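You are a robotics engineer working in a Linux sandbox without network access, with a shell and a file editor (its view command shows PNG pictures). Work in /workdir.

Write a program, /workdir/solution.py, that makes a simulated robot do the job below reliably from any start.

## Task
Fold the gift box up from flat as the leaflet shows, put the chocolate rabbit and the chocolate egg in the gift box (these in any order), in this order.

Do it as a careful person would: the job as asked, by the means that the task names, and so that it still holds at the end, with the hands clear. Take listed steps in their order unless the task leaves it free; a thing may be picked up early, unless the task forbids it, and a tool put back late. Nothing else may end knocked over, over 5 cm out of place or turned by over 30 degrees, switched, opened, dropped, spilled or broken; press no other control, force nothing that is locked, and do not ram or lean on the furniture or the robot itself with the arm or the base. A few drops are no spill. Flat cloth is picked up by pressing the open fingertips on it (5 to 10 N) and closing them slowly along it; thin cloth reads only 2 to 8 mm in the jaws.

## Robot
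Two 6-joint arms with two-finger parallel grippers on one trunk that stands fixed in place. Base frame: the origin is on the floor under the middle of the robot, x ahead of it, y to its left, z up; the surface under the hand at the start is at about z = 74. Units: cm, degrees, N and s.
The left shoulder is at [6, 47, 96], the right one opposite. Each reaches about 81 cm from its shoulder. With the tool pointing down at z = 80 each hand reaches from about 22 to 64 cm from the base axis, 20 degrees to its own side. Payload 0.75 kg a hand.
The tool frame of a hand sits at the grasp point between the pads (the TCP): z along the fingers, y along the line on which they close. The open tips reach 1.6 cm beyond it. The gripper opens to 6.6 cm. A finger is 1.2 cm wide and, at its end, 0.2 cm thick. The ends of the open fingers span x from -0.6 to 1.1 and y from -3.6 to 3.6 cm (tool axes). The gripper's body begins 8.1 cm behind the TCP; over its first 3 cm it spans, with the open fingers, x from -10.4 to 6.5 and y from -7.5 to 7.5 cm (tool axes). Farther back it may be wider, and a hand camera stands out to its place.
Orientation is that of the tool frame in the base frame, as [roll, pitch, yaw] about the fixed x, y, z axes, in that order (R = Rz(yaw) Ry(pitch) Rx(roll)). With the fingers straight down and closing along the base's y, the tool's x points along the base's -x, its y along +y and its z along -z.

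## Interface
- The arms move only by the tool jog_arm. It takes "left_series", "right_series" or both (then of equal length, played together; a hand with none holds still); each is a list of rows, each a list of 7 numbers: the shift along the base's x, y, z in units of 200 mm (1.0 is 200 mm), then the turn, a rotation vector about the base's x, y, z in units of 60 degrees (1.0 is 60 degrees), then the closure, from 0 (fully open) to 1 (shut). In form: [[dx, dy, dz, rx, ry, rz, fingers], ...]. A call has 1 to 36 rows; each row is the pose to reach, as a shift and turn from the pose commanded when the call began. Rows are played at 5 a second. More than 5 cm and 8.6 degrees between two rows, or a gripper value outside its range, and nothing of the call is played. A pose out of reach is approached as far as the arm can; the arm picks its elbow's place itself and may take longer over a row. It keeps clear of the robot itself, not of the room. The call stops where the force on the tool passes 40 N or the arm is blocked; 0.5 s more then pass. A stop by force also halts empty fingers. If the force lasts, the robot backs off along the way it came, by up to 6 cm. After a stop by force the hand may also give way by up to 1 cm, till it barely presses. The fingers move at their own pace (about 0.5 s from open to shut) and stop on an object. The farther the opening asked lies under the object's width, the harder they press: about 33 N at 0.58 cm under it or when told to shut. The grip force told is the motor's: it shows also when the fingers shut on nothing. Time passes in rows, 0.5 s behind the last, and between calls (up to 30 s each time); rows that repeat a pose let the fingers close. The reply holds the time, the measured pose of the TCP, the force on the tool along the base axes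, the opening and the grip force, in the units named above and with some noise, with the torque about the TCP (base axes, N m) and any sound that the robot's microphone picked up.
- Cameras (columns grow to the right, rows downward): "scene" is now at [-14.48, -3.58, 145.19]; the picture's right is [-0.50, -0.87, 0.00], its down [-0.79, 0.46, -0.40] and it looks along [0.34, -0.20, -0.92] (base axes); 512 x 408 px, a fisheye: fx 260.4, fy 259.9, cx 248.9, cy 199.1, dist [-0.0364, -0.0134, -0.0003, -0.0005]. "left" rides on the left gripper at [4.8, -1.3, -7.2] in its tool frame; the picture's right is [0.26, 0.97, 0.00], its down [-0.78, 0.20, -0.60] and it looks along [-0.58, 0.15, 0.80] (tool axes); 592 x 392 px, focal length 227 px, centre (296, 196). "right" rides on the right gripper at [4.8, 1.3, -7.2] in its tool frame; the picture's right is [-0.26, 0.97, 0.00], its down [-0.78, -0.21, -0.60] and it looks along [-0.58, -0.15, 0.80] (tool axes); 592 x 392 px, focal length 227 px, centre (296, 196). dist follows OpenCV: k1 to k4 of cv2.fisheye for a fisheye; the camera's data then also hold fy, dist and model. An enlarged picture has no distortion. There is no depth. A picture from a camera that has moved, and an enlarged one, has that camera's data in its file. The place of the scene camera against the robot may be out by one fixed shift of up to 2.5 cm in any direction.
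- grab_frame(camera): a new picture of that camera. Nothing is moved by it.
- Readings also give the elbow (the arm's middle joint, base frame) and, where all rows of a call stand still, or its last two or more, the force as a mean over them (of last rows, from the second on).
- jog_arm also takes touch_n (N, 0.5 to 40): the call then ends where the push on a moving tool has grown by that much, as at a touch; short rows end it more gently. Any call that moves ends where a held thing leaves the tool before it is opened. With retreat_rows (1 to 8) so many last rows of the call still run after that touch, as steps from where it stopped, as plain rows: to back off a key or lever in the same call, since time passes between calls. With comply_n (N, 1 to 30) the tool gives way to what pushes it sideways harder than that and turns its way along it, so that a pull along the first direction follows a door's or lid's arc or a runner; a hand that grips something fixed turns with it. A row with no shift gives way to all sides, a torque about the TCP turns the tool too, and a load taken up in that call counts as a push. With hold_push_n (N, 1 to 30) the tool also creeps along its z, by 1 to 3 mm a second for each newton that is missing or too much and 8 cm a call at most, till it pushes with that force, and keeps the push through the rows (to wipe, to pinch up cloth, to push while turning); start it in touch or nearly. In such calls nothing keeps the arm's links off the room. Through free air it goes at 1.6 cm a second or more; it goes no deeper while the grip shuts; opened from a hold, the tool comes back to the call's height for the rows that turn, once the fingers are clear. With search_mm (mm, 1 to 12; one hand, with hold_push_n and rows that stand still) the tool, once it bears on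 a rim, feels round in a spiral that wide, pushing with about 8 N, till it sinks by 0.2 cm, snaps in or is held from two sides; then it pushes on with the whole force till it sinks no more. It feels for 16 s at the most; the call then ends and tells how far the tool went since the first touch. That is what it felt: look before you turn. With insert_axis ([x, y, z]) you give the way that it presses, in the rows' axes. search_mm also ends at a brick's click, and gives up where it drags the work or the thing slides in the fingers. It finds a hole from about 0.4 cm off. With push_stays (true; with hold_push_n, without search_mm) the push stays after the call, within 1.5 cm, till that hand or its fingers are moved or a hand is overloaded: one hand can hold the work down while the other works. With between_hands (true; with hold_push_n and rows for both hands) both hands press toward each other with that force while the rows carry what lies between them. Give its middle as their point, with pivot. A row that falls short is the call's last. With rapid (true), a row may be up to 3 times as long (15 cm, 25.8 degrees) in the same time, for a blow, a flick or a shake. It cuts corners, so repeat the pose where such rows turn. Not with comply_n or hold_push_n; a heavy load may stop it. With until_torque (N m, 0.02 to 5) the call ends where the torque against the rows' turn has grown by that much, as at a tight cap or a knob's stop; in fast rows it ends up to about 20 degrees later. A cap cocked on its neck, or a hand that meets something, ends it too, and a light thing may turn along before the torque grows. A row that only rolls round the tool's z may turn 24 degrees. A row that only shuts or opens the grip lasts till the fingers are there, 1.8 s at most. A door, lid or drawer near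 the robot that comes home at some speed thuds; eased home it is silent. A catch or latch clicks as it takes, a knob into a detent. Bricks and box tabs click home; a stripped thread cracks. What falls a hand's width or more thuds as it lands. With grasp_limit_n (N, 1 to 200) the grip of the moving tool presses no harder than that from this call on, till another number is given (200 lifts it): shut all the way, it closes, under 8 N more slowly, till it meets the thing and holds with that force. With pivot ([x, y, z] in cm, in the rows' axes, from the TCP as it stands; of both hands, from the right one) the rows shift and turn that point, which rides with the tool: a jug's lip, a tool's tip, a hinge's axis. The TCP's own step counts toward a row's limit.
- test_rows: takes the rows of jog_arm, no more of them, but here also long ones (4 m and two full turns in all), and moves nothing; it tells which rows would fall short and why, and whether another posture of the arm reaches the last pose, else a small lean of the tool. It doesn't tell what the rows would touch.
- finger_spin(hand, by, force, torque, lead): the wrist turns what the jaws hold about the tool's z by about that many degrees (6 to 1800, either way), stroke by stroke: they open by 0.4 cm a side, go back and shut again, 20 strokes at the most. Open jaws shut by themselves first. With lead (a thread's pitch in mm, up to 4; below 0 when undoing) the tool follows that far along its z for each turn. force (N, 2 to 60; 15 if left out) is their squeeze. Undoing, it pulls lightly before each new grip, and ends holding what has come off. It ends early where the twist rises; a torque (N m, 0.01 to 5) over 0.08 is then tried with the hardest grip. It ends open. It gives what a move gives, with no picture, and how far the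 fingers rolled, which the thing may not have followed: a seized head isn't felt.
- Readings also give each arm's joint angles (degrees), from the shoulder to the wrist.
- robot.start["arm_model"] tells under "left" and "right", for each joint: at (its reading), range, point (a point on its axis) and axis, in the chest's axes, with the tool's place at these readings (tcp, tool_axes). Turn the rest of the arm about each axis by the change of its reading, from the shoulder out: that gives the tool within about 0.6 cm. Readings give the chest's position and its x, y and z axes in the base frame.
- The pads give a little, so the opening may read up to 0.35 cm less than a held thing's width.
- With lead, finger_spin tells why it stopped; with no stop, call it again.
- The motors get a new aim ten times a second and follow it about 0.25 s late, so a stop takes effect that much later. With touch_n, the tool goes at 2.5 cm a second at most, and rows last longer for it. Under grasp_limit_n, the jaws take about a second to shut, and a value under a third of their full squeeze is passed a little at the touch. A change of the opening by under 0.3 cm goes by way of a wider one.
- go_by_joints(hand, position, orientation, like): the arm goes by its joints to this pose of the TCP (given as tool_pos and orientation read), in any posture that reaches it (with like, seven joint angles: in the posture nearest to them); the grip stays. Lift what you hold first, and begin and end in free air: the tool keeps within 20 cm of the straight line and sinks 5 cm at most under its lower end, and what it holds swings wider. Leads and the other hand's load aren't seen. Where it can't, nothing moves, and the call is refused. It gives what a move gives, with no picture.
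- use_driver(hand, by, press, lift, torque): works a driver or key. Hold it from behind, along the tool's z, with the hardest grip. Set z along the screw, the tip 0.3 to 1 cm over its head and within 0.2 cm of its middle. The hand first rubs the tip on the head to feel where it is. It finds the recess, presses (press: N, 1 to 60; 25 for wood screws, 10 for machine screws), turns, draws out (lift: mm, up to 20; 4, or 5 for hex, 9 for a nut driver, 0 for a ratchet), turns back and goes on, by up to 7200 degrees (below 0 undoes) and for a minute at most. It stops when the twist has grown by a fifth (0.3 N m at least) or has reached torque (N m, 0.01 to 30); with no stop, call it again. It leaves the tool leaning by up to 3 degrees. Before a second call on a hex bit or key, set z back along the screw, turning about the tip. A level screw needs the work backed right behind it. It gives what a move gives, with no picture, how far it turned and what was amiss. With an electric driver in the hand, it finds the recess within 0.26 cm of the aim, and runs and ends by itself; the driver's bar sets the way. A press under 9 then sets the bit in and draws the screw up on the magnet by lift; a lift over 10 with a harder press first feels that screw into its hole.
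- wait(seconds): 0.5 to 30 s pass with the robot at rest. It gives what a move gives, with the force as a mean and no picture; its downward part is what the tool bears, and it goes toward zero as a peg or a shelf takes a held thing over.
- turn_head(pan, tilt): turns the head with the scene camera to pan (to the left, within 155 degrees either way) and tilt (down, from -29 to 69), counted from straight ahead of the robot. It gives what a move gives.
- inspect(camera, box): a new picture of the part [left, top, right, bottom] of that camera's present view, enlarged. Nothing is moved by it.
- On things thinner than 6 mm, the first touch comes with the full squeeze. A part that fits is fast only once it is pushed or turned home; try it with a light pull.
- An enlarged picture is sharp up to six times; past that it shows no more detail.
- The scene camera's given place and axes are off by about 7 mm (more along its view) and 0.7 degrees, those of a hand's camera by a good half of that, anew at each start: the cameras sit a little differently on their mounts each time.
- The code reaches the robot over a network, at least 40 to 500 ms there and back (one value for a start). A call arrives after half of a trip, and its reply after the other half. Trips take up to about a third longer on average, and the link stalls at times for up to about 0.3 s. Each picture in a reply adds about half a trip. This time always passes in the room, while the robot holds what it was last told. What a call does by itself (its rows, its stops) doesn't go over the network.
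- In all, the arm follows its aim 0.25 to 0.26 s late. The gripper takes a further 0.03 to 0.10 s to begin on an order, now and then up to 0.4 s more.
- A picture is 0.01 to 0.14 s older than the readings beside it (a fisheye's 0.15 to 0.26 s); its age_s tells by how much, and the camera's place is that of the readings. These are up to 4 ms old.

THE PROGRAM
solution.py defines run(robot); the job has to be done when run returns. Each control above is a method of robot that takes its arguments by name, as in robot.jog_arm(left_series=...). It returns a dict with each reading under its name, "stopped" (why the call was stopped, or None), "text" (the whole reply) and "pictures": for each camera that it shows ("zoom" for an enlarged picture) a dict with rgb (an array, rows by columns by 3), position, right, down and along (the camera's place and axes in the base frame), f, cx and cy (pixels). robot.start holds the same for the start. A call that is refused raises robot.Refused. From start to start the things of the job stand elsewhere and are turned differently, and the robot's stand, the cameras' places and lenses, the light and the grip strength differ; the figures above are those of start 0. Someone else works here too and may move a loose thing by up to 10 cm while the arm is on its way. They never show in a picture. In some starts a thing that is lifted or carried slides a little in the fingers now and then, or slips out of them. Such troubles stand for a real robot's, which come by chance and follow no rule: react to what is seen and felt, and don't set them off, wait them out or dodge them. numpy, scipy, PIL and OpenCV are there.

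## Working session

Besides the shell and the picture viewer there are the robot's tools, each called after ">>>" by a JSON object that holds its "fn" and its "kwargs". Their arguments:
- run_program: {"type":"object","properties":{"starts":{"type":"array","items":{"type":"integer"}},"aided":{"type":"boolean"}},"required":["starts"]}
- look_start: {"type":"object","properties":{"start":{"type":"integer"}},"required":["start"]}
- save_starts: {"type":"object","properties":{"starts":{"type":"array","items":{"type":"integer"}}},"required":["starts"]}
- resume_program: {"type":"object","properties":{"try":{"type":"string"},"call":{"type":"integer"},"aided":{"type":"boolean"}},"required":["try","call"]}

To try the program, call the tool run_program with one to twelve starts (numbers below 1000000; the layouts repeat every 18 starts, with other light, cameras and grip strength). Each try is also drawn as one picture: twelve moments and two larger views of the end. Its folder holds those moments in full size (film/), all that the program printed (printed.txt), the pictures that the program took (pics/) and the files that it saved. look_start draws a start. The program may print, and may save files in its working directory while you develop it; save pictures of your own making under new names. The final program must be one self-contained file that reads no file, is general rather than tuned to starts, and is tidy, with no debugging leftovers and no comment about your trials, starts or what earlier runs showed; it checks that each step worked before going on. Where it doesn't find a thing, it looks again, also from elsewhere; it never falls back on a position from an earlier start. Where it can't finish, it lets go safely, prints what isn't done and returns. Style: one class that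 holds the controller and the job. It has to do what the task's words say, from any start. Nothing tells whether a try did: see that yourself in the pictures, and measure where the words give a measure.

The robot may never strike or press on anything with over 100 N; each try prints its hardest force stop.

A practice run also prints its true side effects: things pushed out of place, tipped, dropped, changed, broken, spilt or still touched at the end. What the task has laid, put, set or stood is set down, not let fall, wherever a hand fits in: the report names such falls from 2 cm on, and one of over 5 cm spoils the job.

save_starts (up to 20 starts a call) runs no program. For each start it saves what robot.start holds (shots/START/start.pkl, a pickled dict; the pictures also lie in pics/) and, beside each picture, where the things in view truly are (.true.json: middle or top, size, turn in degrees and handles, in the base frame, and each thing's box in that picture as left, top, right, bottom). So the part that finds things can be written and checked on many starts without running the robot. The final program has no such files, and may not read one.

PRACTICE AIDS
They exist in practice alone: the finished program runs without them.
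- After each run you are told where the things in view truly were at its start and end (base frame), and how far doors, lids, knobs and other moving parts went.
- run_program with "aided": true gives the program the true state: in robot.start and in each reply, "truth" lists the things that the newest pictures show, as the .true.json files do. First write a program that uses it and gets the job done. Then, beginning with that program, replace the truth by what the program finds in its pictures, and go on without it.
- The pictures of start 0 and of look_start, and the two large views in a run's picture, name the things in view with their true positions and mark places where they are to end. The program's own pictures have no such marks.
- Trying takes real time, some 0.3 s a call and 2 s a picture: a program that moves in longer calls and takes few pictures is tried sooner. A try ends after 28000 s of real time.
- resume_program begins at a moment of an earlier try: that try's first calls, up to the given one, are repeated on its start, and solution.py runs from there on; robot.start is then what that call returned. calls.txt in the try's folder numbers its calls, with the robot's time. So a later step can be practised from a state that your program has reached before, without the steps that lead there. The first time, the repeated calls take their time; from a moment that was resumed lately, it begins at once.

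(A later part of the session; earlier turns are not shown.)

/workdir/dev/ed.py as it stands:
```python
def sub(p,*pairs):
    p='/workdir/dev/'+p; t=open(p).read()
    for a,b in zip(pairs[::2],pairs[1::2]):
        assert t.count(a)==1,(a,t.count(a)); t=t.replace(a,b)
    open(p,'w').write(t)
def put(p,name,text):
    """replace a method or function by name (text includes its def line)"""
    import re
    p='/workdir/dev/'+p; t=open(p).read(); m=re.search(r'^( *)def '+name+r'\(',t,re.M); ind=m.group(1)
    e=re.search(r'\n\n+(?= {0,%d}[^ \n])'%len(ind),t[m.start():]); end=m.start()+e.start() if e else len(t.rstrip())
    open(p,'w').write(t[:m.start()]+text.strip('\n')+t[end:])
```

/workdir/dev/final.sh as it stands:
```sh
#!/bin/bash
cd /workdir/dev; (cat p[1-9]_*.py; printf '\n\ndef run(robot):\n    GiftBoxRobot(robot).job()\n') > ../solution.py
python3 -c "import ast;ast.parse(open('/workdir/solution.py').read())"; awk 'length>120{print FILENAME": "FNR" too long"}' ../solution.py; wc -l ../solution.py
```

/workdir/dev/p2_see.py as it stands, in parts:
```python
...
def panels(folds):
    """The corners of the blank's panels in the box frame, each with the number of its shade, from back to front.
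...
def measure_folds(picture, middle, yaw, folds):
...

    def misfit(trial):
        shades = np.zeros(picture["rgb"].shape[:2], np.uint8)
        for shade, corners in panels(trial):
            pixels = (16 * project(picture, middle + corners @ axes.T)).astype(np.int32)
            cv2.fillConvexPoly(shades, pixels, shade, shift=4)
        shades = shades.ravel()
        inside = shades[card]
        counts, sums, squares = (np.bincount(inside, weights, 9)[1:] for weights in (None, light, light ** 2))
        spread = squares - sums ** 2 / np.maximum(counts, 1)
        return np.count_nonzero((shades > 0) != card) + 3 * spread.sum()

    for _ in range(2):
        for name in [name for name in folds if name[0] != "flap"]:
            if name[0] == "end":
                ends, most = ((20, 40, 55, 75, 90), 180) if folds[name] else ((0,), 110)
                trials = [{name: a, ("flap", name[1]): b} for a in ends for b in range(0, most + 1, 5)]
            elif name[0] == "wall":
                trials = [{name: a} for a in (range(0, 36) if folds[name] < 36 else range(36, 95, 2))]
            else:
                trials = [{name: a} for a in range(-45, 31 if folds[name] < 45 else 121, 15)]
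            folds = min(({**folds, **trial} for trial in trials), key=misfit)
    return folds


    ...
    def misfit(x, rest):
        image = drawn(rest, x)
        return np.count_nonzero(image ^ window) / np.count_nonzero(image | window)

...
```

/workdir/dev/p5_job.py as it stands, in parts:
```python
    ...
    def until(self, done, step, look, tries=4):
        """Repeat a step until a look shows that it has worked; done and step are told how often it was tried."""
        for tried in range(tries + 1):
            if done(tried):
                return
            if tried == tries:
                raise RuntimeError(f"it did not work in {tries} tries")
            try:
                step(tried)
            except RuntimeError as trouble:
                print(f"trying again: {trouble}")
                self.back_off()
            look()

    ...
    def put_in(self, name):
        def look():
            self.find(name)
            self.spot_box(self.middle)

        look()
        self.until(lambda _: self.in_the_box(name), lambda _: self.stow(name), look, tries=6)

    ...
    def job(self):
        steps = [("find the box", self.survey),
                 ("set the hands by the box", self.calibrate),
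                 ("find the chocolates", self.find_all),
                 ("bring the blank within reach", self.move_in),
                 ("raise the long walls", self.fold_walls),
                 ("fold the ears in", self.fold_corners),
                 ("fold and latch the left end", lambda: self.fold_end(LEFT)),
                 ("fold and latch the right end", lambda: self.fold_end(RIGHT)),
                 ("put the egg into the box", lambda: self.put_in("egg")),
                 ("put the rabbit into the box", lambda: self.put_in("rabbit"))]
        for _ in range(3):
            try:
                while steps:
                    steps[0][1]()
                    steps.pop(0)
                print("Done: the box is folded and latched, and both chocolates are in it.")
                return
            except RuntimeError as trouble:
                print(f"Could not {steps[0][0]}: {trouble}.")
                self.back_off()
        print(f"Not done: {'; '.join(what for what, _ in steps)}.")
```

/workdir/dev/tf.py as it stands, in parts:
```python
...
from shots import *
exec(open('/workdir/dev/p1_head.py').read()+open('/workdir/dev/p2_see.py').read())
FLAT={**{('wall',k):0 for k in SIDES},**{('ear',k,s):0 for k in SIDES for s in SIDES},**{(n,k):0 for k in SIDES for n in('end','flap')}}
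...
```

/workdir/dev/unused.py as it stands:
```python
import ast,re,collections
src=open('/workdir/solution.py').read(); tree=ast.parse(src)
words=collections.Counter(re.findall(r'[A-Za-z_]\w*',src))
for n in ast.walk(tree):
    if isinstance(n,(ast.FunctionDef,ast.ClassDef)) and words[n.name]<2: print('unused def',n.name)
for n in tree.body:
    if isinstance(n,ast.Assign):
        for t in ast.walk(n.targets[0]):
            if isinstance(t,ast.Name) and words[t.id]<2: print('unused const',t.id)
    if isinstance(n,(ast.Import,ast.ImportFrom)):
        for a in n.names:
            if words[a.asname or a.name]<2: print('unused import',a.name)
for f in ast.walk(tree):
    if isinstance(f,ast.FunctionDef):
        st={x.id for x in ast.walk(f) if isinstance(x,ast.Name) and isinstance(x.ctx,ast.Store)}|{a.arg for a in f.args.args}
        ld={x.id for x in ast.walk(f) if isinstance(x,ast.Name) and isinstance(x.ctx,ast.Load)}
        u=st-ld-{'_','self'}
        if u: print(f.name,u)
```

```bash
cd /workdir/dev; python3 - <<'E'
from ed import *
sub('p5_job.py','''                 ("put the rabbit into the box", lambda: self.put_in("rabbit"))]''',
'''                 ("put the rabbit into the box", lambda: self.put_in("rabbit")),
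                 ("make sure that the egg has stayed in the box", lambda: self.put_in("egg"))]''',
'''            except RuntimeError as trouble:
                print(f"Could not''','''            except (RuntimeError, ValueError) as trouble:
                print(f"Could not''')
sub('p2_see.py','''    def misfit(trial):''','''    def misfit(guess):''','panels(trial):','panels(guess):',
'trials = [{name: a, ("flap"','changes = [{name: a, ("flap"','trials = [{name: a} for a in (range(0, 36)','changes = [{name: a} for a in (range(0, 36)',
'trials = [{name: a} for a in range(-45','changes = [{name: a} for a in range(-45','{**folds, **trial} for trial in trials','{**folds, **change} for change in changes')
E
./final.sh; cd ..; diff solution.py bak/final_v1.py; python3 dev/unused.py; cp solution.py bak/final_v2.py
```

```text
1530 ../solution.py
342c342
<     def misfit(guess):
---
>     def misfit(trial):
344c344
<         for shade, corners in panels(guess):
---
>         for shade, corners in panels(trial):
357c357
<                 changes = [{name: a, ("flap", name[1]): b} for a in ends for b in range(0, most + 1, 5)]
---
>                 trials = [{name: a, ("flap", name[1]): b} for a in ends for b in range(0, most + 1, 5)]
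359c359
<                 changes = [{name: a} for a in (range(0, 36) if folds[name] < 36 else range(36, 95, 2))]
---
>                 trials = [{name: a} for a in (range(0, 36) if folds[name] < 36 else range(36, 95, 2))]
361,362c361,362
<                 changes = [{name: a} for a in range(-45, 31 if folds[name] < 45 else 121, 15)]
<             folds = min(({**folds, **change} for change in changes), key=misfit)
---
>                 trials = [{name: a} for a in range(-45, 31 if folds[name] < 45 else 121, 15)]
>             folds = min(({**folds, **trial} for trial in trials), key=misfit)
1514,1515c1514
<                  ("put the rabbit into the box", lambda: self.put_in("rabbit")),
<                  ("make sure that the egg has stayed in the box", lambda: self.put_in("egg"))]
---
>                  ("put the rabbit into the box", lambda: self.put_in("rabbit"))]
1523c1522
<             except (RuntimeError, ValueError) as trouble:
---
>             except RuntimeError as trouble:
unused def run
unused def __init__
```

>>> {"fn": "run_program", "kwargs": {"starts": [228,229,230,231,232,233,70002,314159,271828,555559,900006,123457]}}

```text
start 228: the program ran to its end; ended at 1219 s after 647 calls; force stops 0; side effects: none; picture: runs/110_start228/film.png
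truly, at the start (base frame, cm): gift box middle [31.0, -7.8, 74.1], turned 45.0 degrees; chocolate rabbit middle [37.8, 23.2, 77.9], turned -14.0 degrees; gift box inside top [30.8, -7.5, 74.3], turned 45.0 degrees; chocolate egg middle [22.0, -33.0, 75.5], turned -137.0 degrees; gift box right back ear middle [33.4, 6.4, 74.1], turned to 0.0 degrees (shut 90.0, open 0.0); gift box right wall top middle [41.3, 2.4, 74.1], turned to 0.0 degrees (shut 90.0, open 0.0); gift box right outer wall middle [39.4, 0.5, 74.1], turned to 0.0 degrees (shut 90.0, open 0.0); gift box right inner wall middle [43.2, 4.3, 74.1], turned to 0.0 degrees (shut 90.0, open 0.0); leaflet middle [58.1, 6.2, 87.3], turned -82.0 degrees; gift box back wall middle [25.0, -1.8, 74.1], turned to 0.0 degrees (shut 90.0, open 0.0); gift box right front ear middle [45.3, -5.5, 74.1], turned to 0.0 degrees (shut 90.0, open 0.0); gift box front wall middle [37.1, -13.9, 74.1], turned to 0.0 degrees (shut 90.0, open 0.0); gift box left outer wall middle [22.7, -16.1, 74.1], turned to 0.0 degrees (shut 90.0, open 0.0); gift box left front ear middle [28.7, -22.0, 74.1], turned to 0.0 degrees (shut 90.0, open 0.0); glue stick middle [66.8, -53.5, 78.8], turned -70.0 degrees
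truly, at the end (base frame, cm): gift box middle [36.7, 1.4, 74.1], turned 87.0 degrees; chocolate rabbit middle [37.0, 5.7, 78.2], turned -4.0 degrees; gift box inside top [36.3, 1.4, 74.3], turned 87.0 degrees; chocolate egg middle [36.2, -2.4, 75.8], turned -94.0 degrees; gift box right wall top middle [37.2, 10.4, 78.9], turned to 92.8 degrees (shut 90.0, open 0.0); gift box right back ear middle [33.6, 10.5, 76.6], turned to 89.5 degrees (shut 90.0, open 0.0); gift box right outer wall middle [37.2, 10.7, 76.6], turned to 89.4 degrees (shut 90.0, open 0.0); gift box left wall top middle [36.2, -7.7, 78.9], turned to 91.2 degrees (shut 90.0, open 0.0); gift box right inner wall middle [37.1, 10.0, 76.6], turned to 86.3 degrees (shut 90.0, open 0.0); gift box left outer wall middle [36.2, -8.0, 76.6], turned to 89.4 degrees (shut 90.0, open 0.0); gift box left back ear middle [32.6, -7.5, 76.6], turned to 89.5 degrees (shut 90.0, open 0.0); gift box left inner wall middle [36.3, -7.3, 76.6], turned to 88.0 degrees (shut 90.0, open 0.0); glue stick middle [66.8, -53.5, 78.8], turned -70.0 degrees
truly, parts that move: gift box right back ear turns from 90 (shut) to 0 (open) degrees: 0 at the start, -27 to 161.2 on the way, 89.5 at the end; gift box right wall top turns from 90 (shut) to 0 (open) degrees: 0 at the start, 0 to 157.6 on the way, 92.8 at the end; gift box right outer wall turns from 90 (shut) to 0 (open) degrees: 0 at the start, -0.1 to 90.7 on the way, 89.4 at the end; gift box right inner wall turns from 90 (shut) to 0 (open) degrees: 0 at the start, -0.1 to 108.2 on the way, 86.3 at the end; gift box back wall turns from 90 (shut) to 0 (open) degrees: 0 at the start, 0 to 145.7 on the way, 86.2 at the end; gift box right front ear turns from 90 (shut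) to 0 (open) degrees: 0 at the start, -52.4 to 168.9 on the way, 89.5 at the end; gift box front wall turns from 90 (shut) to 0 (open) degrees: 0 at the start, 0 to 152.8 on the way, 87.1 at the end; gift box left outer wall turns from 90 (shut) to 0 (open) degrees: 0 at the start, -0.4 to 90.5 on the way, 89.4 at the end
Done: the box is folded and latched, and both chocolates are in it.

start 229: the program ran to its end; ended at 1201 s after 642 calls; force stops 0; side effects: none; picture: runs/110_start229/film.png
truly, at the start (base frame, cm): gift box middle [38.3, -1.2, 74.1], turned -69.0 degrees; chocolate rabbit middle [45.8, 30.7, 77.9], turned -167.0 degrees; gift box inside top [38.7, -1.0, 74.3], turned -69.0 degrees; chocolate egg middle [47.4, -25.8, 75.5], turned 107.0 degrees; gift box right front ear middle [34.6, -15.1, 74.1], turned to 0.0 degrees (shut 90.0, open 0.0); gift box right wall top middle [43.5, -14.7, 74.1], turned to 0.0 degrees (shut 90.0, open 0.0); gift box right outer wall middle [42.5, -12.2, 74.1], turned to 0.0 degrees (shut 90.0, open 0.0); gift box right inner wall middle [44.5, -17.2, 74.1], turned to 0.0 degrees (shut 90.0, open 0.0); gift box right back ear middle [50.4, -9.1, 74.1], turned to -0.0 degrees (shut 90.0, open 0.0); gift box front wall middle [30.3, -4.2, 74.1], turned to 0.0 degrees (shut 90.0, open 0.0); gift box left wall top middle [33.2, 12.4, 74.1], turned to 0.0 degrees (shut 90.0, open 0.0); gift box left inner wall middle [32.2, 14.9, 74.1], turned to 0.0 degrees (shut 90.0, open 0.0); gift box left outer wall middle [34.1, 9.8, 74.1], turned to 0.0 degrees (shut 90.0, open 0.0); gift box left back ear middle [42.0, 12.7, 74.1], turned to 0.0 degrees (shut 90.0, open 0.0); gift box left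 front ear middle [26.3, 6.7, 74.1], turned to 0.0 degrees (shut 90.0, open 0.0); gift box back wall middle [46.3, 1.9, 74.1], turned to 0.0 degrees (shut 90.0, open 0.0)
truly, at the end (base frame, cm): gift box middle [35.1, 0.9, 74.1], turned -92.0 degrees; chocolate rabbit middle [35.2, 4.8, 78.2], turned 179.0 degrees; gift box inside top [35.5, 0.8, 74.3], turned -92.0 degrees; chocolate egg middle [34.9, -2.9, 75.8], turned 90.0 degrees; gift box left wall top middle [35.4, 9.9, 78.9], turned to 92.8 degrees (shut 90.0, open 0.0); gift box right wall top middle [34.8, -8.2, 78.9], turned to 93.7 degrees (shut 90.0, open 0.0); gift box left outer wall middle [35.4, 10.2, 76.6], turned to 89.4 degrees (shut 90.0, open 0.0); gift box left inner wall middle [35.4, 9.5, 76.6], turned to 86.3 degrees (shut 90.0, open 0.0); gift box right outer wall middle [34.8, -8.5, 76.6], turned to 89.4 degrees (shut 90.0, open 0.0); gift box right back ear middle [38.3, -8.3, 76.6], turned to 89.5 degrees (shut 90.0, open 0.0); gift box right inner wall middle [34.8, -7.8, 76.6], turned to 85.4 degrees (shut 90.0, open 0.0)
truly, parts that move: gift box right front ear turns from 90 (shut) to 0 (open) degrees: 0 at the start, -32.9 to 164 on the way, 89.5 at the end; gift box right wall top turns from 90 (shut) to 0 (open) degrees: 0 at the start, 0 to 157.9 on the way, 93.7 at the end; gift box right outer wall turns from 90 (shut) to 0 (open) degrees: 0 at the start, -0.1 to 90.6 on the way, 89.4 at the end; gift box right inner wall turns from 90 (shut) to 0 (open) degrees: 0 at the start, -3.6 to 108.8 on the way, 85.4 at the end; gift box right back ear turns from 90 (shut) to 0 (open) degrees: -0 at the start, -68.9 to 166.7 on the way, 89.5 at the end; gift box front wall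 turns from 90 (shut) to 0 (open) degrees: 0 at the start, 0 to 147.8 on the way, 87.2 at the end; gift box left wall top turns from 90 (shut) to 0 (open) degrees: 0 at the start, 0 to 153.6 on the way, 92.8 at the end; gift box left inner wall turns from 90 (shut) to 0 (open) degrees: 0 at the start, -0.3 to 108.5 on the way, 86.3 at the end
Done: the box is folded and latched, and both chocolates are in it.

start 230: the program ran to its end; ended at 1191 s after 626 calls; force stops 0; side effects: none; picture: runs/110_start230/film.png
truly, at the start (base frame, cm): gift box middle [43.8, -4.4, 74.1], turned 83.0 degrees; chocolate rabbit middle [27.4, 16.7, 77.9], turned 79.0 degrees; gift box inside top [43.4, -4.4, 74.3], turned 83.0 degrees; chocolate egg middle [37.5, -36.8, 75.5], turned -167.0 degrees; gift box right back ear middle [37.0, 8.2, 74.1], turned to 0.0 degrees (shut 90.0, open 0.0); gift box right outer wall middle [45.3, 7.2, 74.1], turned to 0.0 degrees (shut 90.0, open 0.0); gift box back wall middle [35.3, -3.3, 74.1], turned to 0.0 degrees (shut 90.0, open 0.0); gift box right wall top middle [45.7, 9.9, 74.1], turned to 0.0 degrees (shut 90.0, open 0.0); gift box right inner wall middle [46.0, 12.6, 74.1], turned to 0.0 degrees (shut 90.0, open 0.0); gift box left back ear middle [34.0, -14.9, 74.1], turned to 0.0 degrees (shut 90.0, open 0.0); gift box left wall top middle [42.0, -18.8, 74.1], turned to 0.0 degrees (shut 90.0, open 0.0); gift box left inner wall middle [41.6, -21.5, 74.1], turned to 0.0 degrees (shut 90.0, open 0.0); gift box left outer wall middle [42.3, -16.1, 74.1], turned to 0.0 degrees (shut 90.0, open 0.0); gift box right front ear middle [53.7, 6.1, 74.1], turned to 0.0 degrees (shut 90.0, open 0.0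); gift box left front ear middle [50.7, -17.1, 74.1], turned to 0.0 degrees (shut 90.0, open 0.0); gift box front wall middle [52.3, -5.5, 74.1], turned to 0.0 degrees (shut 90.0, open 0.0)
truly, at the end (base frame, cm): gift box middle [35.9, 0.7, 74.1], turned 87.0 degrees; chocolate rabbit middle [36.8, 4.5, 78.2], turned -15.0 degrees; gift box inside top [35.5, 0.7, 74.3], turned 87.0 degrees; chocolate egg middle [35.6, -2.6, 75.8], turned -92.0 degrees; gift box right wall top middle [36.4, 9.7, 78.9], turned to 94.1 degrees (shut 90.0, open 0.0); gift box left wall top middle [35.5, -8.3, 79.0], turned to 88.1 degrees (shut 90.0, open 0.0); gift box right outer wall middle [36.4, 10.0, 76.6], turned to 89.4 degrees (shut 90.0, open 0.0); gift box left outer wall middle [35.4, -8.6, 76.6], turned to 89.4 degrees (shut 90.0, open 0.0); gift box right inner wall middle [36.4, 9.3, 76.5], turned to 85.0 degrees (shut 90.0, open 0.0); gift box left inner wall middle [35.5, -7.9, 76.6], turned to 91.1 degrees (shut 90.0, open 0.0)
truly, parts that move: gift box right back ear turns from 90 (shut) to 0 (open) degrees: 0 at the start, -32.8 to 162.9 on the way, 89.5 at the end; gift box right outer wall turns from 90 (shut) to 0 (open) degrees: 0 at the start, -0.1 to 90.6 on the way, 89.4 at the end; gift box back wall turns from 90 (shut) to 0 (open) degrees: 0 at the start, 0 to 147.7 on the way, 87.3 at the end; gift box right wall top turns from 90 (shut) to 0 (open) degrees: 0 at the start, 0 to 146.8 on the way, 94.1 at the end; gift box right inner wall turns from 90 (shut) to 0 (open) degrees: 0 at the start, 0 to 109.2 on the way, 85 at the end; gift box left back ear turns from 90 (shut) to 0 (open) degrees: 0 at the start, -32.8 to 161.1 on the way, 89.5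 at the end; gift box left wall top turns from 90 (shut) to 0 (open) degrees: 0 at the start, 0 to 156.9 on the way, 88.1 at the end; gift box left inner wall turns from 90 (shut) to 0 (open) degrees: 0 at the start, -4.5 to 110.7 on the way, 91.1 at the end
Done: the box is folded and latched, and both chocolates are in it.

start 231: the program ran to its end; ended at 1211 s after 641 calls; force stops 0; side effects: none; picture: runs/110_start231/film.png
truly, at the start (base frame, cm): gift box middle [39.2, -5.1, 74.1], turned -104.0 degrees; chocolate rabbit middle [32.7, 19.0, 77.9], turned 143.0 degrees; gift box inside top [39.6, -5.2, 74.3], turned -104.0 degrees; chocolate egg middle [31.1, -34.5, 75.5], turned 109.0 degrees; gift box left front ear middle [33.7, 8.3, 74.1], turned to 0.0 degrees (shut 90.0, open 0.0); gift box left outer wall middle [41.9, 6.4, 74.1], turned to 0.0 degrees (shut 90.0, open 0.0); gift box left wall top middle [42.6, 9.0, 74.1], turned to 0.0 degrees (shut 90.0, open 0.0); gift box left inner wall middle [43.2, 11.6, 74.1], turned to 0.0 degrees (shut 90.0, open 0.0); gift box front wall middle [30.8, -3.0, 74.1], turned to 0.0 degrees (shut 90.0, open 0.0); gift box left back ear middle [50.1, 4.3, 74.1], turned to 0.0 degrees (shut 90.0, open 0.0); gift box right inner wall middle [35.1, -21.8, 74.1], turned to 0.0 degrees (shut 90.0, open 0.0); gift box right wall top middle [35.8, -19.1, 74.1], turned to 0.0 degrees (shut 90.0, open 0.0); gift box right outer wall middle [36.4, -16.5, 74.1], turned to 0.0 degrees (shut 90.0, open 0.0); gift box back wall middle [47.5, -7.1, 74.1], turned to 0.0 degrees (shut 90.0, open 0.0); gift box right back ear middle [44.6, -18.4, 74.1], turned to 0.0 degrees (shut 90.0,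 open 0.0); gift box right front ear middle [28.2, -14.4, 74.1], turned to 0.0 degrees (shut 90.0, open 0.0)
truly, at the end (base frame, cm): gift box middle [36.0, 0.3, 74.1], turned -92.0 degrees; chocolate rabbit middle [36.4, 4.7, 78.2], turned -177.0 degrees; gift box inside top [36.4, 0.3, 74.3], turned -92.0 degrees; chocolate egg middle [36.0, -4.2, 75.8], turned 91.0 degrees; gift box left wall top middle [36.3, 9.4, 78.9], turned to 93.5 degrees (shut 90.0, open 0.0); gift box right wall top middle [35.7, -8.7, 78.9], turned to 92.1 degrees (shut 90.0, open 0.0); gift box left outer wall middle [36.4, 9.7, 76.6], turned to 89.4 degrees (shut 90.0, open 0.0); gift box left front ear middle [32.8, 9.5, 76.6], turned to 89.5 degrees (shut 90.0, open 0.0); gift box right outer wall middle [35.7, -9.0, 76.6], turned to 89.4 degrees (shut 90.0, open 0.0); gift box left inner wall middle [36.3, 9.0, 76.6], turned to 85.6 degrees (shut 90.0, open 0.0); gift box right front ear middle [32.1, -8.5, 76.6], turned to 89.5 degrees (shut 90.0, open 0.0); gift box right inner wall middle [35.7, -8.3, 76.6], turned to 87.0 degrees (shut 90.0, open 0.0)
truly, parts that move: gift box left front ear turns from 90 (shut) to 0 (open) degrees: 0 at the start, -27.9 to 165 on the way, 89.5 at the end; gift box left outer wall turns from 90 (shut) to 0 (open) degrees: 0 at the start, -0.1 to 90.6 on the way, 89.4 at the end; gift box left wall top turns from 90 (shut) to 0 (open) degrees: 0 at the start, 0 to 151.9 on the way, 93.5 at the end; gift box left inner wall turns from 90 (shut) to 0 (open) degrees: 0 at the start, -1.1 to 109.4 on the way, 85.6 at the end; gift box front wall turns from 90 (shut) to 0 (open) degrees: 0 at the start, 0 to 146.6 on the way, 86.9 at the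 end; gift box left back ear turns from 90 (shut) to 0 (open) degrees: 0 at the start, -56.2 to 164.3 on the way, 89.5 at the end; gift box right inner wall turns from 90 (shut) to 0 (open) degrees: 0 at the start, -2.7 to 108.2 on the way, 87 at the end; gift box right wall top turns from 90 (shut) to 0 (open) degrees: 0 at the start, 0 to 153.1 on the way, 92.1 at the end
trying again: the egg has moved
Done: the box is folded and latched, and both chocolates are in it.

start 232: the program ran to its end; ended at 1010 s after 610 calls; force stops 0; side effects: none; picture: runs/110_start232/film.png
truly, at the start (base frame, cm): gift box middle [30.4, -0.4, 74.1], turned -113.0 degrees; chocolate rabbit middle [38.9, 23.1, 77.9], turned -56.0 degrees; gift box inside top [30.8, -0.5, 74.3], turned -113.0 degrees; chocolate egg middle [47.8, -29.1, 75.5], turned 99.0 degrees; gift box right back ear middle [33.6, -14.4, 74.1], turned to 0.0 degrees (shut 90.0, open 0.0); gift box left wall top middle [36.1, 13.0, 74.1], turned to 0.0 degrees (shut 90.0, open 0.0); gift box left front ear middle [27.2, 13.7, 74.1], turned to 0.0 degrees (shut 90.0, open 0.0); gift box left outer wall middle [35.0, 10.5, 74.1], turned to 0.0 degrees (shut 90.0, open 0.0); gift box left inner wall middle [37.1, 15.5, 74.1], turned to 0.0 degrees (shut 90.0, open 0.0); gift box right inner wall middle [23.7, -16.2, 74.1], turned to 0.0 degrees (shut 90.0, open 0.0); gift box right wall top middle [24.8, -13.7, 74.1], turned to 0.0 degrees (shut 90.0, open 0.0); gift box right outer wall middle [25.8, -11.2, 74.1], turned to 0.0 degrees (shut 90.0, open 0.0); gift box left back ear middle [42.7, 7.1, 74.1], turned to 0.0 degrees (shut 90.0, open 0.0); gift box back wall middle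 [38.3, -3.7, 74.1], turned to 0.0 degrees (shut 90.0, open 0.0); gift box front wall middle [22.5, 3.0, 74.1], turned to 0.0 degrees (shut 90.0, open 0.0); leaflet middle [62.1, 7.2, 87.3], turned -74.0 degrees
truly, at the end (base frame, cm): gift box middle [35.7, 1.7, 74.1], turned -89.0 degrees; chocolate rabbit middle [34.9, 5.1, 78.2], turned 0.0 degrees; gift box inside top [36.1, 1.7, 74.3], turned -89.0 degrees; chocolate egg middle [35.6, -2.7, 75.8], turned 92.0 degrees; gift box left wall top middle [35.5, 10.8, 79.0], turned to 89.7 degrees (shut 90.0, open 0.0); gift box left outer wall middle [35.5, 11.1, 76.6], turned to 89.4 degrees (shut 90.0, open 0.0); gift box left front ear middle [31.9, 10.7, 76.6], turned to 89.5 degrees (shut 90.0, open 0.0); gift box left inner wall middle [35.5, 10.4, 76.6], turned to 89.5 degrees (shut 90.0, open 0.0); gift box right wall top middle [35.9, -7.3, 78.9], turned to 92.2 degrees (shut 90.0, open 0.0); gift box right outer wall middle [35.9, -7.6, 76.6], turned to 89.4 degrees (shut 90.0, open 0.0); gift box right front ear middle [32.3, -7.4, 76.6], turned to 89.5 degrees (shut 90.0, open 0.0); gift box right inner wall middle [35.9, -6.9, 76.6], turned to 86.9 degrees (shut 90.0, open 0.0)
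truly, parts that move: gift box right back ear turns from 90 (shut) to 0 (open) degrees: 0 at the start, -22.2 to 164.5 on the way, 89.5 at the end; gift box left wall top turns from 90 (shut) to 0 (open) degrees: 0 at the start, 0 to 156.7 on the way, 89.7 at the end; gift box left front ear turns from 90 (shut) to 0 (open) degrees: 0 at the start, -28.2 to 162.5 on the way, 89.5 at the end; gift box left outer wall turns from 90 (shut) to 0 (open) degrees: 0 at the start, -0.1 to 90.6 on the way, 89.4 at the end; gift box left inner wall turns from 90 (shut) to 0 (open) degrees: 0 at the start, -4.2 to 109.1 on the way, 89.5 at the end; gift box right inner wall turns from 90 (shut) to 0 (open) degrees: 0 at the start, 0 to 109.8 on the way, 86.9 at the end; gift box right wall top turns from 90 (shut) to 0 (open) degrees: 0 at the start, 0 to 152.4 on the way, 92.2 at the end; gift box right outer wall turns from 90 (shut) to 0 (open) degrees: 0 at the start, -0.1 to 90.6 on the way, 89.4 at the end
Done: the box is folded and latched, and both chocolates are in it.

start 233: the program ran to its end; ended at 1085 s after 604 calls; force stops 0; side effects: none; picture: runs/110_start233/film.png
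truly, at the start (base frame, cm): gift box middle [36.3, 0.4, 74.1], turned -71.0 degrees; chocolate rabbit middle [39.2, 32.3, 77.9], turned 11.0 degrees; gift box inside top [36.7, 0.5, 74.3], turned -71.0 degrees; chocolate egg middle [33.7, -41.1, 75.5], turned 172.0 degrees; gift box right front ear middle [32.2, -13.4, 74.1], turned to 0.0 degrees (shut 90.0, open 0.0); gift box right outer wall middle [40.2, -10.7, 74.1], turned to 0.0 degrees (shut 90.0, open 0.0); gift box right wall top middle [41.1, -13.3, 74.1], turned to 0.0 degrees (shut 90.0, open 0.0); gift box right inner wall middle [42.0, -15.8, 74.1], turned to 0.0 degrees (shut 90.0, open 0.0); gift box left wall top middle [31.5, 14.1, 74.1], turned to 0.0 degrees (shut 90.0, open 0.0); gift box left outer wall middle [32.4, 11.5, 74.1], turned to 0.0 degrees (shut 90.0, open 0.0); gift box left inner wall middle [30.6, 16.6, 74.1], turned to 0.0 degrees (shut 90.0, open 0.0); gift box front wall middle [28.2, -2.4, 74.1], turned to 0.0 degrees (shut 90.0, open 0.0); gift box left back ear middle [40.4, 14.2, 74.1], turned to 0.0 degrees (shut 90.0, open 0.0); gift box left front ear middle [24.5, 8.6, 74.1], turned to 0.0 degrees (shut 90.0, open 0.0); gift box right back ear middle [48.1, -7.9, 74.1], turned to 0.0 degrees (shut 90.0, open 0.0); gift box back wall middle [44.4, 3.2, 74.1], turned to 0.0 degrees (shut 90.0, open 0.0)
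truly, at the end (base frame, cm): gift box middle [35.9, 0.7, 74.1], turned -90.0 degrees; chocolate rabbit middle [35.9, 5.2, 78.2], turned -1.0 degrees; gift box inside top [36.3, 0.7, 74.3], turned -90.0 degrees; chocolate egg middle [35.7, -3.6, 75.8], turned 90.0 degrees; gift box left wall top middle [36.0, 9.7, 78.9], turned to 92.7 degrees (shut 90.0, open 0.0); gift box right wall top middle [35.9, -8.3, 78.9], turned to 92.9 degrees (shut 90.0, open 0.0); gift box left outer wall middle [36.0, 10.1, 76.6], turned to 89.4 degrees (shut 90.0, open 0.0); gift box left front ear middle [32.4, 9.7, 76.6], turned to 89.5 degrees (shut 90.0, open 0.0); gift box left inner wall middle [36.0, 9.4, 76.6], turned to 86.4 degrees (shut 90.0, open 0.0); gift box right outer wall middle [35.9, -8.6, 76.6], turned to 89.4 degrees (shut 90.0, open 0.0); gift box right front ear middle [32.3, -8.3, 76.6], turned to 89.5 degrees (shut 90.0, open 0.0); gift box right inner wall middle [35.9, -7.9, 76.6], turned to 86.3 degrees (shut 90.0, open 0.0); leaflet middle [60.9, -16.0, 87.3], turned -88.0 degrees
truly, parts that move: gift box right front ear turns from 90 (shut) to 0 (open) degrees: 0 at the start, -28.3 to 164.4 on the way, 89.5 at the end; gift box right outer wall turns from 90 (shut) to 0 (open) degrees: 0 at the start, -0.1 to 90.6 on the way, 89.4 at the end; gift box right wall top turns from 90 (shut) to 0 (open) degrees: 0 at the start, 0 to 155.7 on the way, 92.9 at the end; gift box right inner wall turns from 90 (shut) to 0 (open) degrees: 0 at the start, -3.3 to 109 on the way, 86.3 at the end; gift box left wall top turns from 90 (shut) to 0 (open) degrees: 0 at the start, 0 to 154.3 on the way, 92.7 at the end; gift box left outer wall turns from 90 (shut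) to 0 (open) degrees: 0 at the start, -0.1 to 90.6 on the way, 89.4 at the end; gift box left inner wall turns from 90 (shut) to 0 (open) degrees: 0 at the start, -0.7 to 108.1 on the way, 86.4 at the end; gift box front wall turns from 90 (shut) to 0 (open) degrees: 0 at the start, 0 to 146.7 on the way, 86.7 at the end
Done: the box is folded and latched, and both chocolates are in it.

start 70002: the program ran to its end; ended at 1135 s after 624 calls; force stops 0; side effects: none; picture: runs/110_start70002/film.png
truly, at the start (base frame, cm): gift box middle [39.7, -4.1, 74.1], turned -96.0 degrees; chocolate rabbit middle [58.6, 19.6, 77.9], turned 77.0 degrees; gift box inside top [40.1, -4.1, 74.3], turned -96.0 degrees; chocolate egg middle [34.7, -43.0, 75.5], turned 110.0 degrees; boxwood ball middle [39.5, 88.0, 78.6], turned -90.0 degrees; wooden egg middle [30.3, 85.0, 76.4], turned -90.0 degrees; boxwood ball middle [44.7, 88.0, 78.6], turned -90.0 degrees; gift box right inner wall middle [37.8, -21.1, 74.1], turned to 0.0 degrees (shut 90.0, open 0.0); gift box right wall top middle [38.1, -18.5, 74.1], turned to 0.0 degrees (shut 90.0, open 0.0); gift box right outer wall middle [38.4, -15.7, 74.1], turned to 0.0 degrees (shut 90.0, open 0.0); boxwood ball middle [49.9, 88.0, 78.6], turned -90.0 degrees; gift box right front ear middle [30.0, -14.8, 74.1], turned to 0.0 degrees (shut 90.0, open 0.0); gift box right back ear middle [46.8, -16.6, 74.1], turned to 0.0 degrees (shut 90.0, open 0.0); wooden carrot middle [39.5, 94.0, 78.5], turned -90.0 degrees; wooden egg middle [30.3, 92.0, 76.4], turned -90.0 degrees; boxwood ball middle [55.1, 88.0, 78.6], turned -90.0 degrees
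truly, at the end (base frame, cm): gift box middle [36.1, 1.2, 74.1], turned -90.0 degrees; chocolate rabbit middle [36.1, 5.0, 78.2], turned -2.0 degrees; gift box inside top [36.5, 1.2, 74.3], turned -90.0 degrees; chocolate egg middle [36.4, -3.3, 75.8], turned 93.0 degrees; gift box left wall top middle [36.2, 10.2, 78.9], turned to 92.5 degrees (shut 90.0, open 0.0); gift box left outer wall middle [36.2, 10.5, 76.6], turned to 89.4 degrees (shut 90.0, open 0.0); gift box left inner wall middle [36.2, 9.8, 76.6], turned to 86.7 degrees (shut 90.0, open 0.0); gift box right wall top middle [36.1, -7.9, 78.9], turned to 92.5 degrees (shut 90.0, open 0.0); gift box right outer wall middle [36.0, -8.2, 76.6], turned to 89.4 degrees (shut 90.0, open 0.0); gift box right inner wall middle [36.1, -7.5, 76.6], turned to 86.7 degrees (shut 90.0, open 0.0)
truly, parts that move: gift box right inner wall turns from 90 (shut) to 0 (open) degrees: 0 at the start, 0 to 107.8 on the way, 86.7 at the end; gift box right wall top turns from 90 (shut) to 0 (open) degrees: 0 at the start, 0 to 150.4 on the way, 92.5 at the end; gift box right outer wall turns from 90 (shut) to 0 (open) degrees: 0 at the start, -0.1 to 90.5 on the way, 89.4 at the end; gift box right front ear turns from 90 (shut) to 0 (open) degrees: 0 at the start, -29.5 to 161.7 on the way, 89.5 at the end; gift box right back ear turns from 90 (shut) to 0 (open) degrees: 0 at the start, -33.6 to 169 on the way, 89.5 at the end; gift box front wall turns from 90 (shut) to 0 (open) degrees: 0 at the start, 0 to 147 on the way, 87.1 at the end; gift box back wall turns from 90 (shut) to 0 (open) degrees: -0 at the start, -0 to 147.9 on the way, 86.7 at the end; gift box left inner wall turns from 90 (shut) to 0 (open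) degrees: 0 at the start, -1.1 to 108.5 on the way, 86.7 at the end
Done: the box is folded and latched, and both chocolates are in it.

start 314159: the program ran to its end; ended at 1058 s after 653 calls; force stops 0; side effects: none; picture: runs/110_start314159/film.png
truly, at the start (base frame, cm): gift box middle [41.2, -9.0, 74.1], turned 87.0 degrees; chocolate rabbit middle [46.2, 23.3, 77.9], turned 114.0 degrees; gift box inside top [40.8, -8.9, 74.3], turned 87.0 degrees; chocolate egg middle [31.0, -27.6, 75.5], turned 93.0 degrees; gift box right back ear middle [33.4, 3.2, 74.1], turned to 0.0 degrees (shut 90.0, open 0.0); gift box right wall top middle [41.9, 5.5, 74.1], turned to 0.0 degrees (shut 90.0, open 0.0); gift box right outer wall middle [41.8, 2.8, 74.1], turned to 0.0 degrees (shut 90.0, open 0.0); gift box right inner wall middle [42.1, 8.2, 74.1], turned to 0.0 degrees (shut 90.0, open 0.0); gift box back wall middle [32.6, -8.5, 74.1], turned to 0.0 degrees (shut 90.0, open 0.0); gift box right front ear middle [50.2, 2.3, 74.1], turned to 0.0 degrees (shut 90.0, open 0.0); gift box left inner wall middle [40.2, -26.1, 74.1], turned to 0.0 degrees (shut 90.0, open 0.0); gift box left wall top middle [40.4, -23.4, 74.1], turned to 0.0 degrees (shut 90.0, open 0.0); gift box left outer wall middle [40.5, -20.7, 74.1], turned to 0.0 degrees (shut 90.0, open 0.0); gift box left front ear middle [48.9, -21.1, 74.1], turned to 0.0 degrees (shut 90.0, open 0.0); gift box front wall middle [49.7, -9.4, 74.1], turned to 0.0 degrees (shut 90.0, open 0.0); gift box left back ear middle [32.1, -20.2, 74.1], turned to 0.0 degrees (shut 90.0, open 0.0)
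truly, at the end (base frame, cm): gift box middle [36.9, 1.6, 74.2], turned 91.0 degrees; chocolate rabbit middle [36.2, 5.4, 78.2], turned 177.0 degrees; gift box inside top [36.5, 1.6, 74.3], turned 91.0 degrees; chocolate egg middle [37.1, -3.1, 75.8], turned 95.0 degrees; gift box right wall top middle [36.8, 10.6, 78.9], turned to 95.0 degrees (shut 90.0, open 0.0); gift box right outer wall middle [36.8, 10.9, 76.6], turned to 89.4 degrees (shut 90.0, open 0.0); gift box right back ear middle [33.2, 10.5, 76.6], turned to 89.5 degrees (shut 90.0, open 0.0); gift box right inner wall middle [36.8, 10.2, 76.5], turned to 84.2 degrees (shut 90.0, open 0.0); gift box left wall top middle [37.0, -7.5, 78.9], turned to 93.6 degrees (shut 90.0, open 0.0); gift box left outer wall middle [37.0, -7.8, 76.6], turned to 89.4 degrees (shut 90.0, open 0.0); gift box left back ear middle [33.4, -7.5, 76.6], turned to 89.5 degrees (shut 90.0, open 0.0); gift box left inner wall middle [37.0, -7.1, 76.6], turned to 85.6 degrees (shut 90.0, open 0.0)
truly, parts that move: gift box right back ear turns from 90 (shut) to 0 (open) degrees: 0 at the start, -27.6 to 160.4 on the way, 89.5 at the end; gift box right wall top turns from 90 (shut) to 0 (open) degrees: 0 at the start, 0 to 153.5 on the way, 95 at the end; gift box right outer wall turns from 90 (shut) to 0 (open) degrees: 0 at the start, -0.1 to 90.5 on the way, 89.4 at the end; gift box right inner wall turns from 90 (shut) to 0 (open) degrees: 0 at the start, -4.1 to 109 on the way, 84.2 at the end; gift box back wall turns from 90 (shut) to 0 (open) degrees: 0 at the start, 0 to 145.9 on the way, 86.4 at the end; gift box right front ear turns from 90 (shut) to 0 (open) degrees: 0 at the start, -20.7 to 164.5 on the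 way, 89.5 at the end; gift box left inner wall turns from 90 (shut) to 0 (open) degrees: 0 at the start, -0.4 to 102.6 on the way, 85.6 at the end; gift box left wall top turns from 90 (shut) to 0 (open) degrees: 0 at the start, 0 to 153.6 on the way, 93.6 at the end
Done: the box is folded and latched, and both chocolates are in it.

start 271828: the program ran to its end; ended at 1145 s after 626 calls; force stops 0; side effects: none; picture: runs/110_start271828/film.png
truly, at the start (base frame, cm): gift box middle [38.2, -5.5, 74.1], turned -82.0 degrees; chocolate rabbit middle [43.1, 25.9, 77.9], turned 82.0 degrees; gift box inside top [38.5, -5.5, 74.3], turned -82.0 degrees; chocolate egg middle [37.1, -33.2, 75.5], turned 15.0 degrees; gift box right inner wall middle [40.5, -22.5, 74.1], turned to 0.0 degrees (shut 90.0, open 0.0); gift box right wall top middle [40.1, -19.9, 74.1], turned to 0.0 degrees (shut 90.0, open 0.0); gift box right outer wall middle [39.7, -17.2, 74.1], turned to 0.0 degrees (shut 90.0, open 0.0); gift box left inner wall middle [35.8, 11.5, 74.1], turned to 0.0 degrees (shut 90.0, open 0.0); gift box left wall top middle [36.2, 8.8, 74.1], turned to 0.0 degrees (shut 90.0, open 0.0); gift box right back ear middle [48.1, -16.0, 74.1], turned to 0.0 degrees (shut 90.0, open 0.0); gift box left outer wall middle [36.6, 6.1, 74.1], turned to 0.0 degrees (shut 90.0, open 0.0); gift box right front ear middle [31.4, -18.2, 74.1], turned to 0.0 degrees (shut 90.0, open 0.0); gift box left front ear middle [28.2, 4.9, 74.1], turned to 0.0 degrees (shut 90.0, open 0.0); gift box left back ear middle [44.9, 7.2, 74.1], turned to 0.0 degrees (shut 90.0, open 0.0); gift box front wall middle [29.7, -6.7, 74.1], turned to 0.0 degrees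 (shut 90.0, open 0.0); gift box back wall middle [46.6, -4.4, 74.1], turned to 0.0 degrees (shut 90.0, open 0.0)
truly, at the end (base frame, cm): gift box middle [36.2, 0.6, 74.1], turned -90.0 degrees; chocolate rabbit middle [36.5, 4.3, 78.2], turned -10.0 degrees; gift box inside top [36.6, 0.6, 74.3], turned -90.0 degrees; chocolate egg middle [36.3, -3.2, 75.8], turned 92.0 degrees; gift box left wall top middle [36.1, 9.6, 78.9], turned to 93.1 degrees (shut 90.0, open 0.0); gift box right wall top middle [36.3, -8.4, 78.9], turned to 92.2 degrees (shut 90.0, open 0.0); gift box left outer wall middle [36.1, 10.0, 76.6], turned to 89.4 degrees (shut 90.0, open 0.0); gift box left front ear middle [32.5, 9.6, 76.6], turned to 89.5 degrees (shut 90.0, open 0.0); gift box left inner wall middle [36.1, 9.3, 76.6], turned to 86.1 degrees (shut 90.0, open 0.0); gift box right outer wall middle [36.3, -8.7, 76.6], turned to 89.4 degrees (shut 90.0, open 0.0); gift box right front ear middle [32.7, -8.4, 76.6], turned to 89.5 degrees (shut 90.0, open 0.0); gift box right inner wall middle [36.3, -8.0, 76.6], turned to 86.9 degrees (shut 90.0, open 0.0)
truly, parts that move: gift box right inner wall turns from 90 (shut) to 0 (open) degrees: 0 at the start, -1.7 to 108.6 on the way, 86.9 at the end; gift box right wall top turns from 90 (shut) to 0 (open) degrees: 0 at the start, 0 to 155 on the way, 92.2 at the end; gift box right outer wall turns from 90 (shut) to 0 (open) degrees: 0 at the start, -0.1 to 90.6 on the way, 89.4 at the end; gift box left inner wall turns from 90 (shut) to 0 (open) degrees: 0 at the start, -1.7 to 108.6 on the way, 86.1 at the end; gift box left wall top turns from 90 (shut) to 0 (open) degrees: 0 at the start, 0 to 150.2 on the way, 93.1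 at the end; gift box right back ear turns from 90 (shut) to 0 (open) degrees: 0 at the start, -36.3 to 167.3 on the way, 89.5 at the end; gift box left outer wall turns from 90 (shut) to 0 (open) degrees: 0 at the start, -0.1 to 90.6 on the way, 89.4 at the end; gift box right front ear turns from 90 (shut) to 0 (open) degrees: 0 at the start, -27.9 to 161.4 on the way, 89.5 at the end
Done: the box is folded and latched, and both chocolates are in it.

start 555559: the program ran to its end; ended at 984 s after 605 calls; force stops 0; side effects: none; picture: runs/110_start555559/film.png
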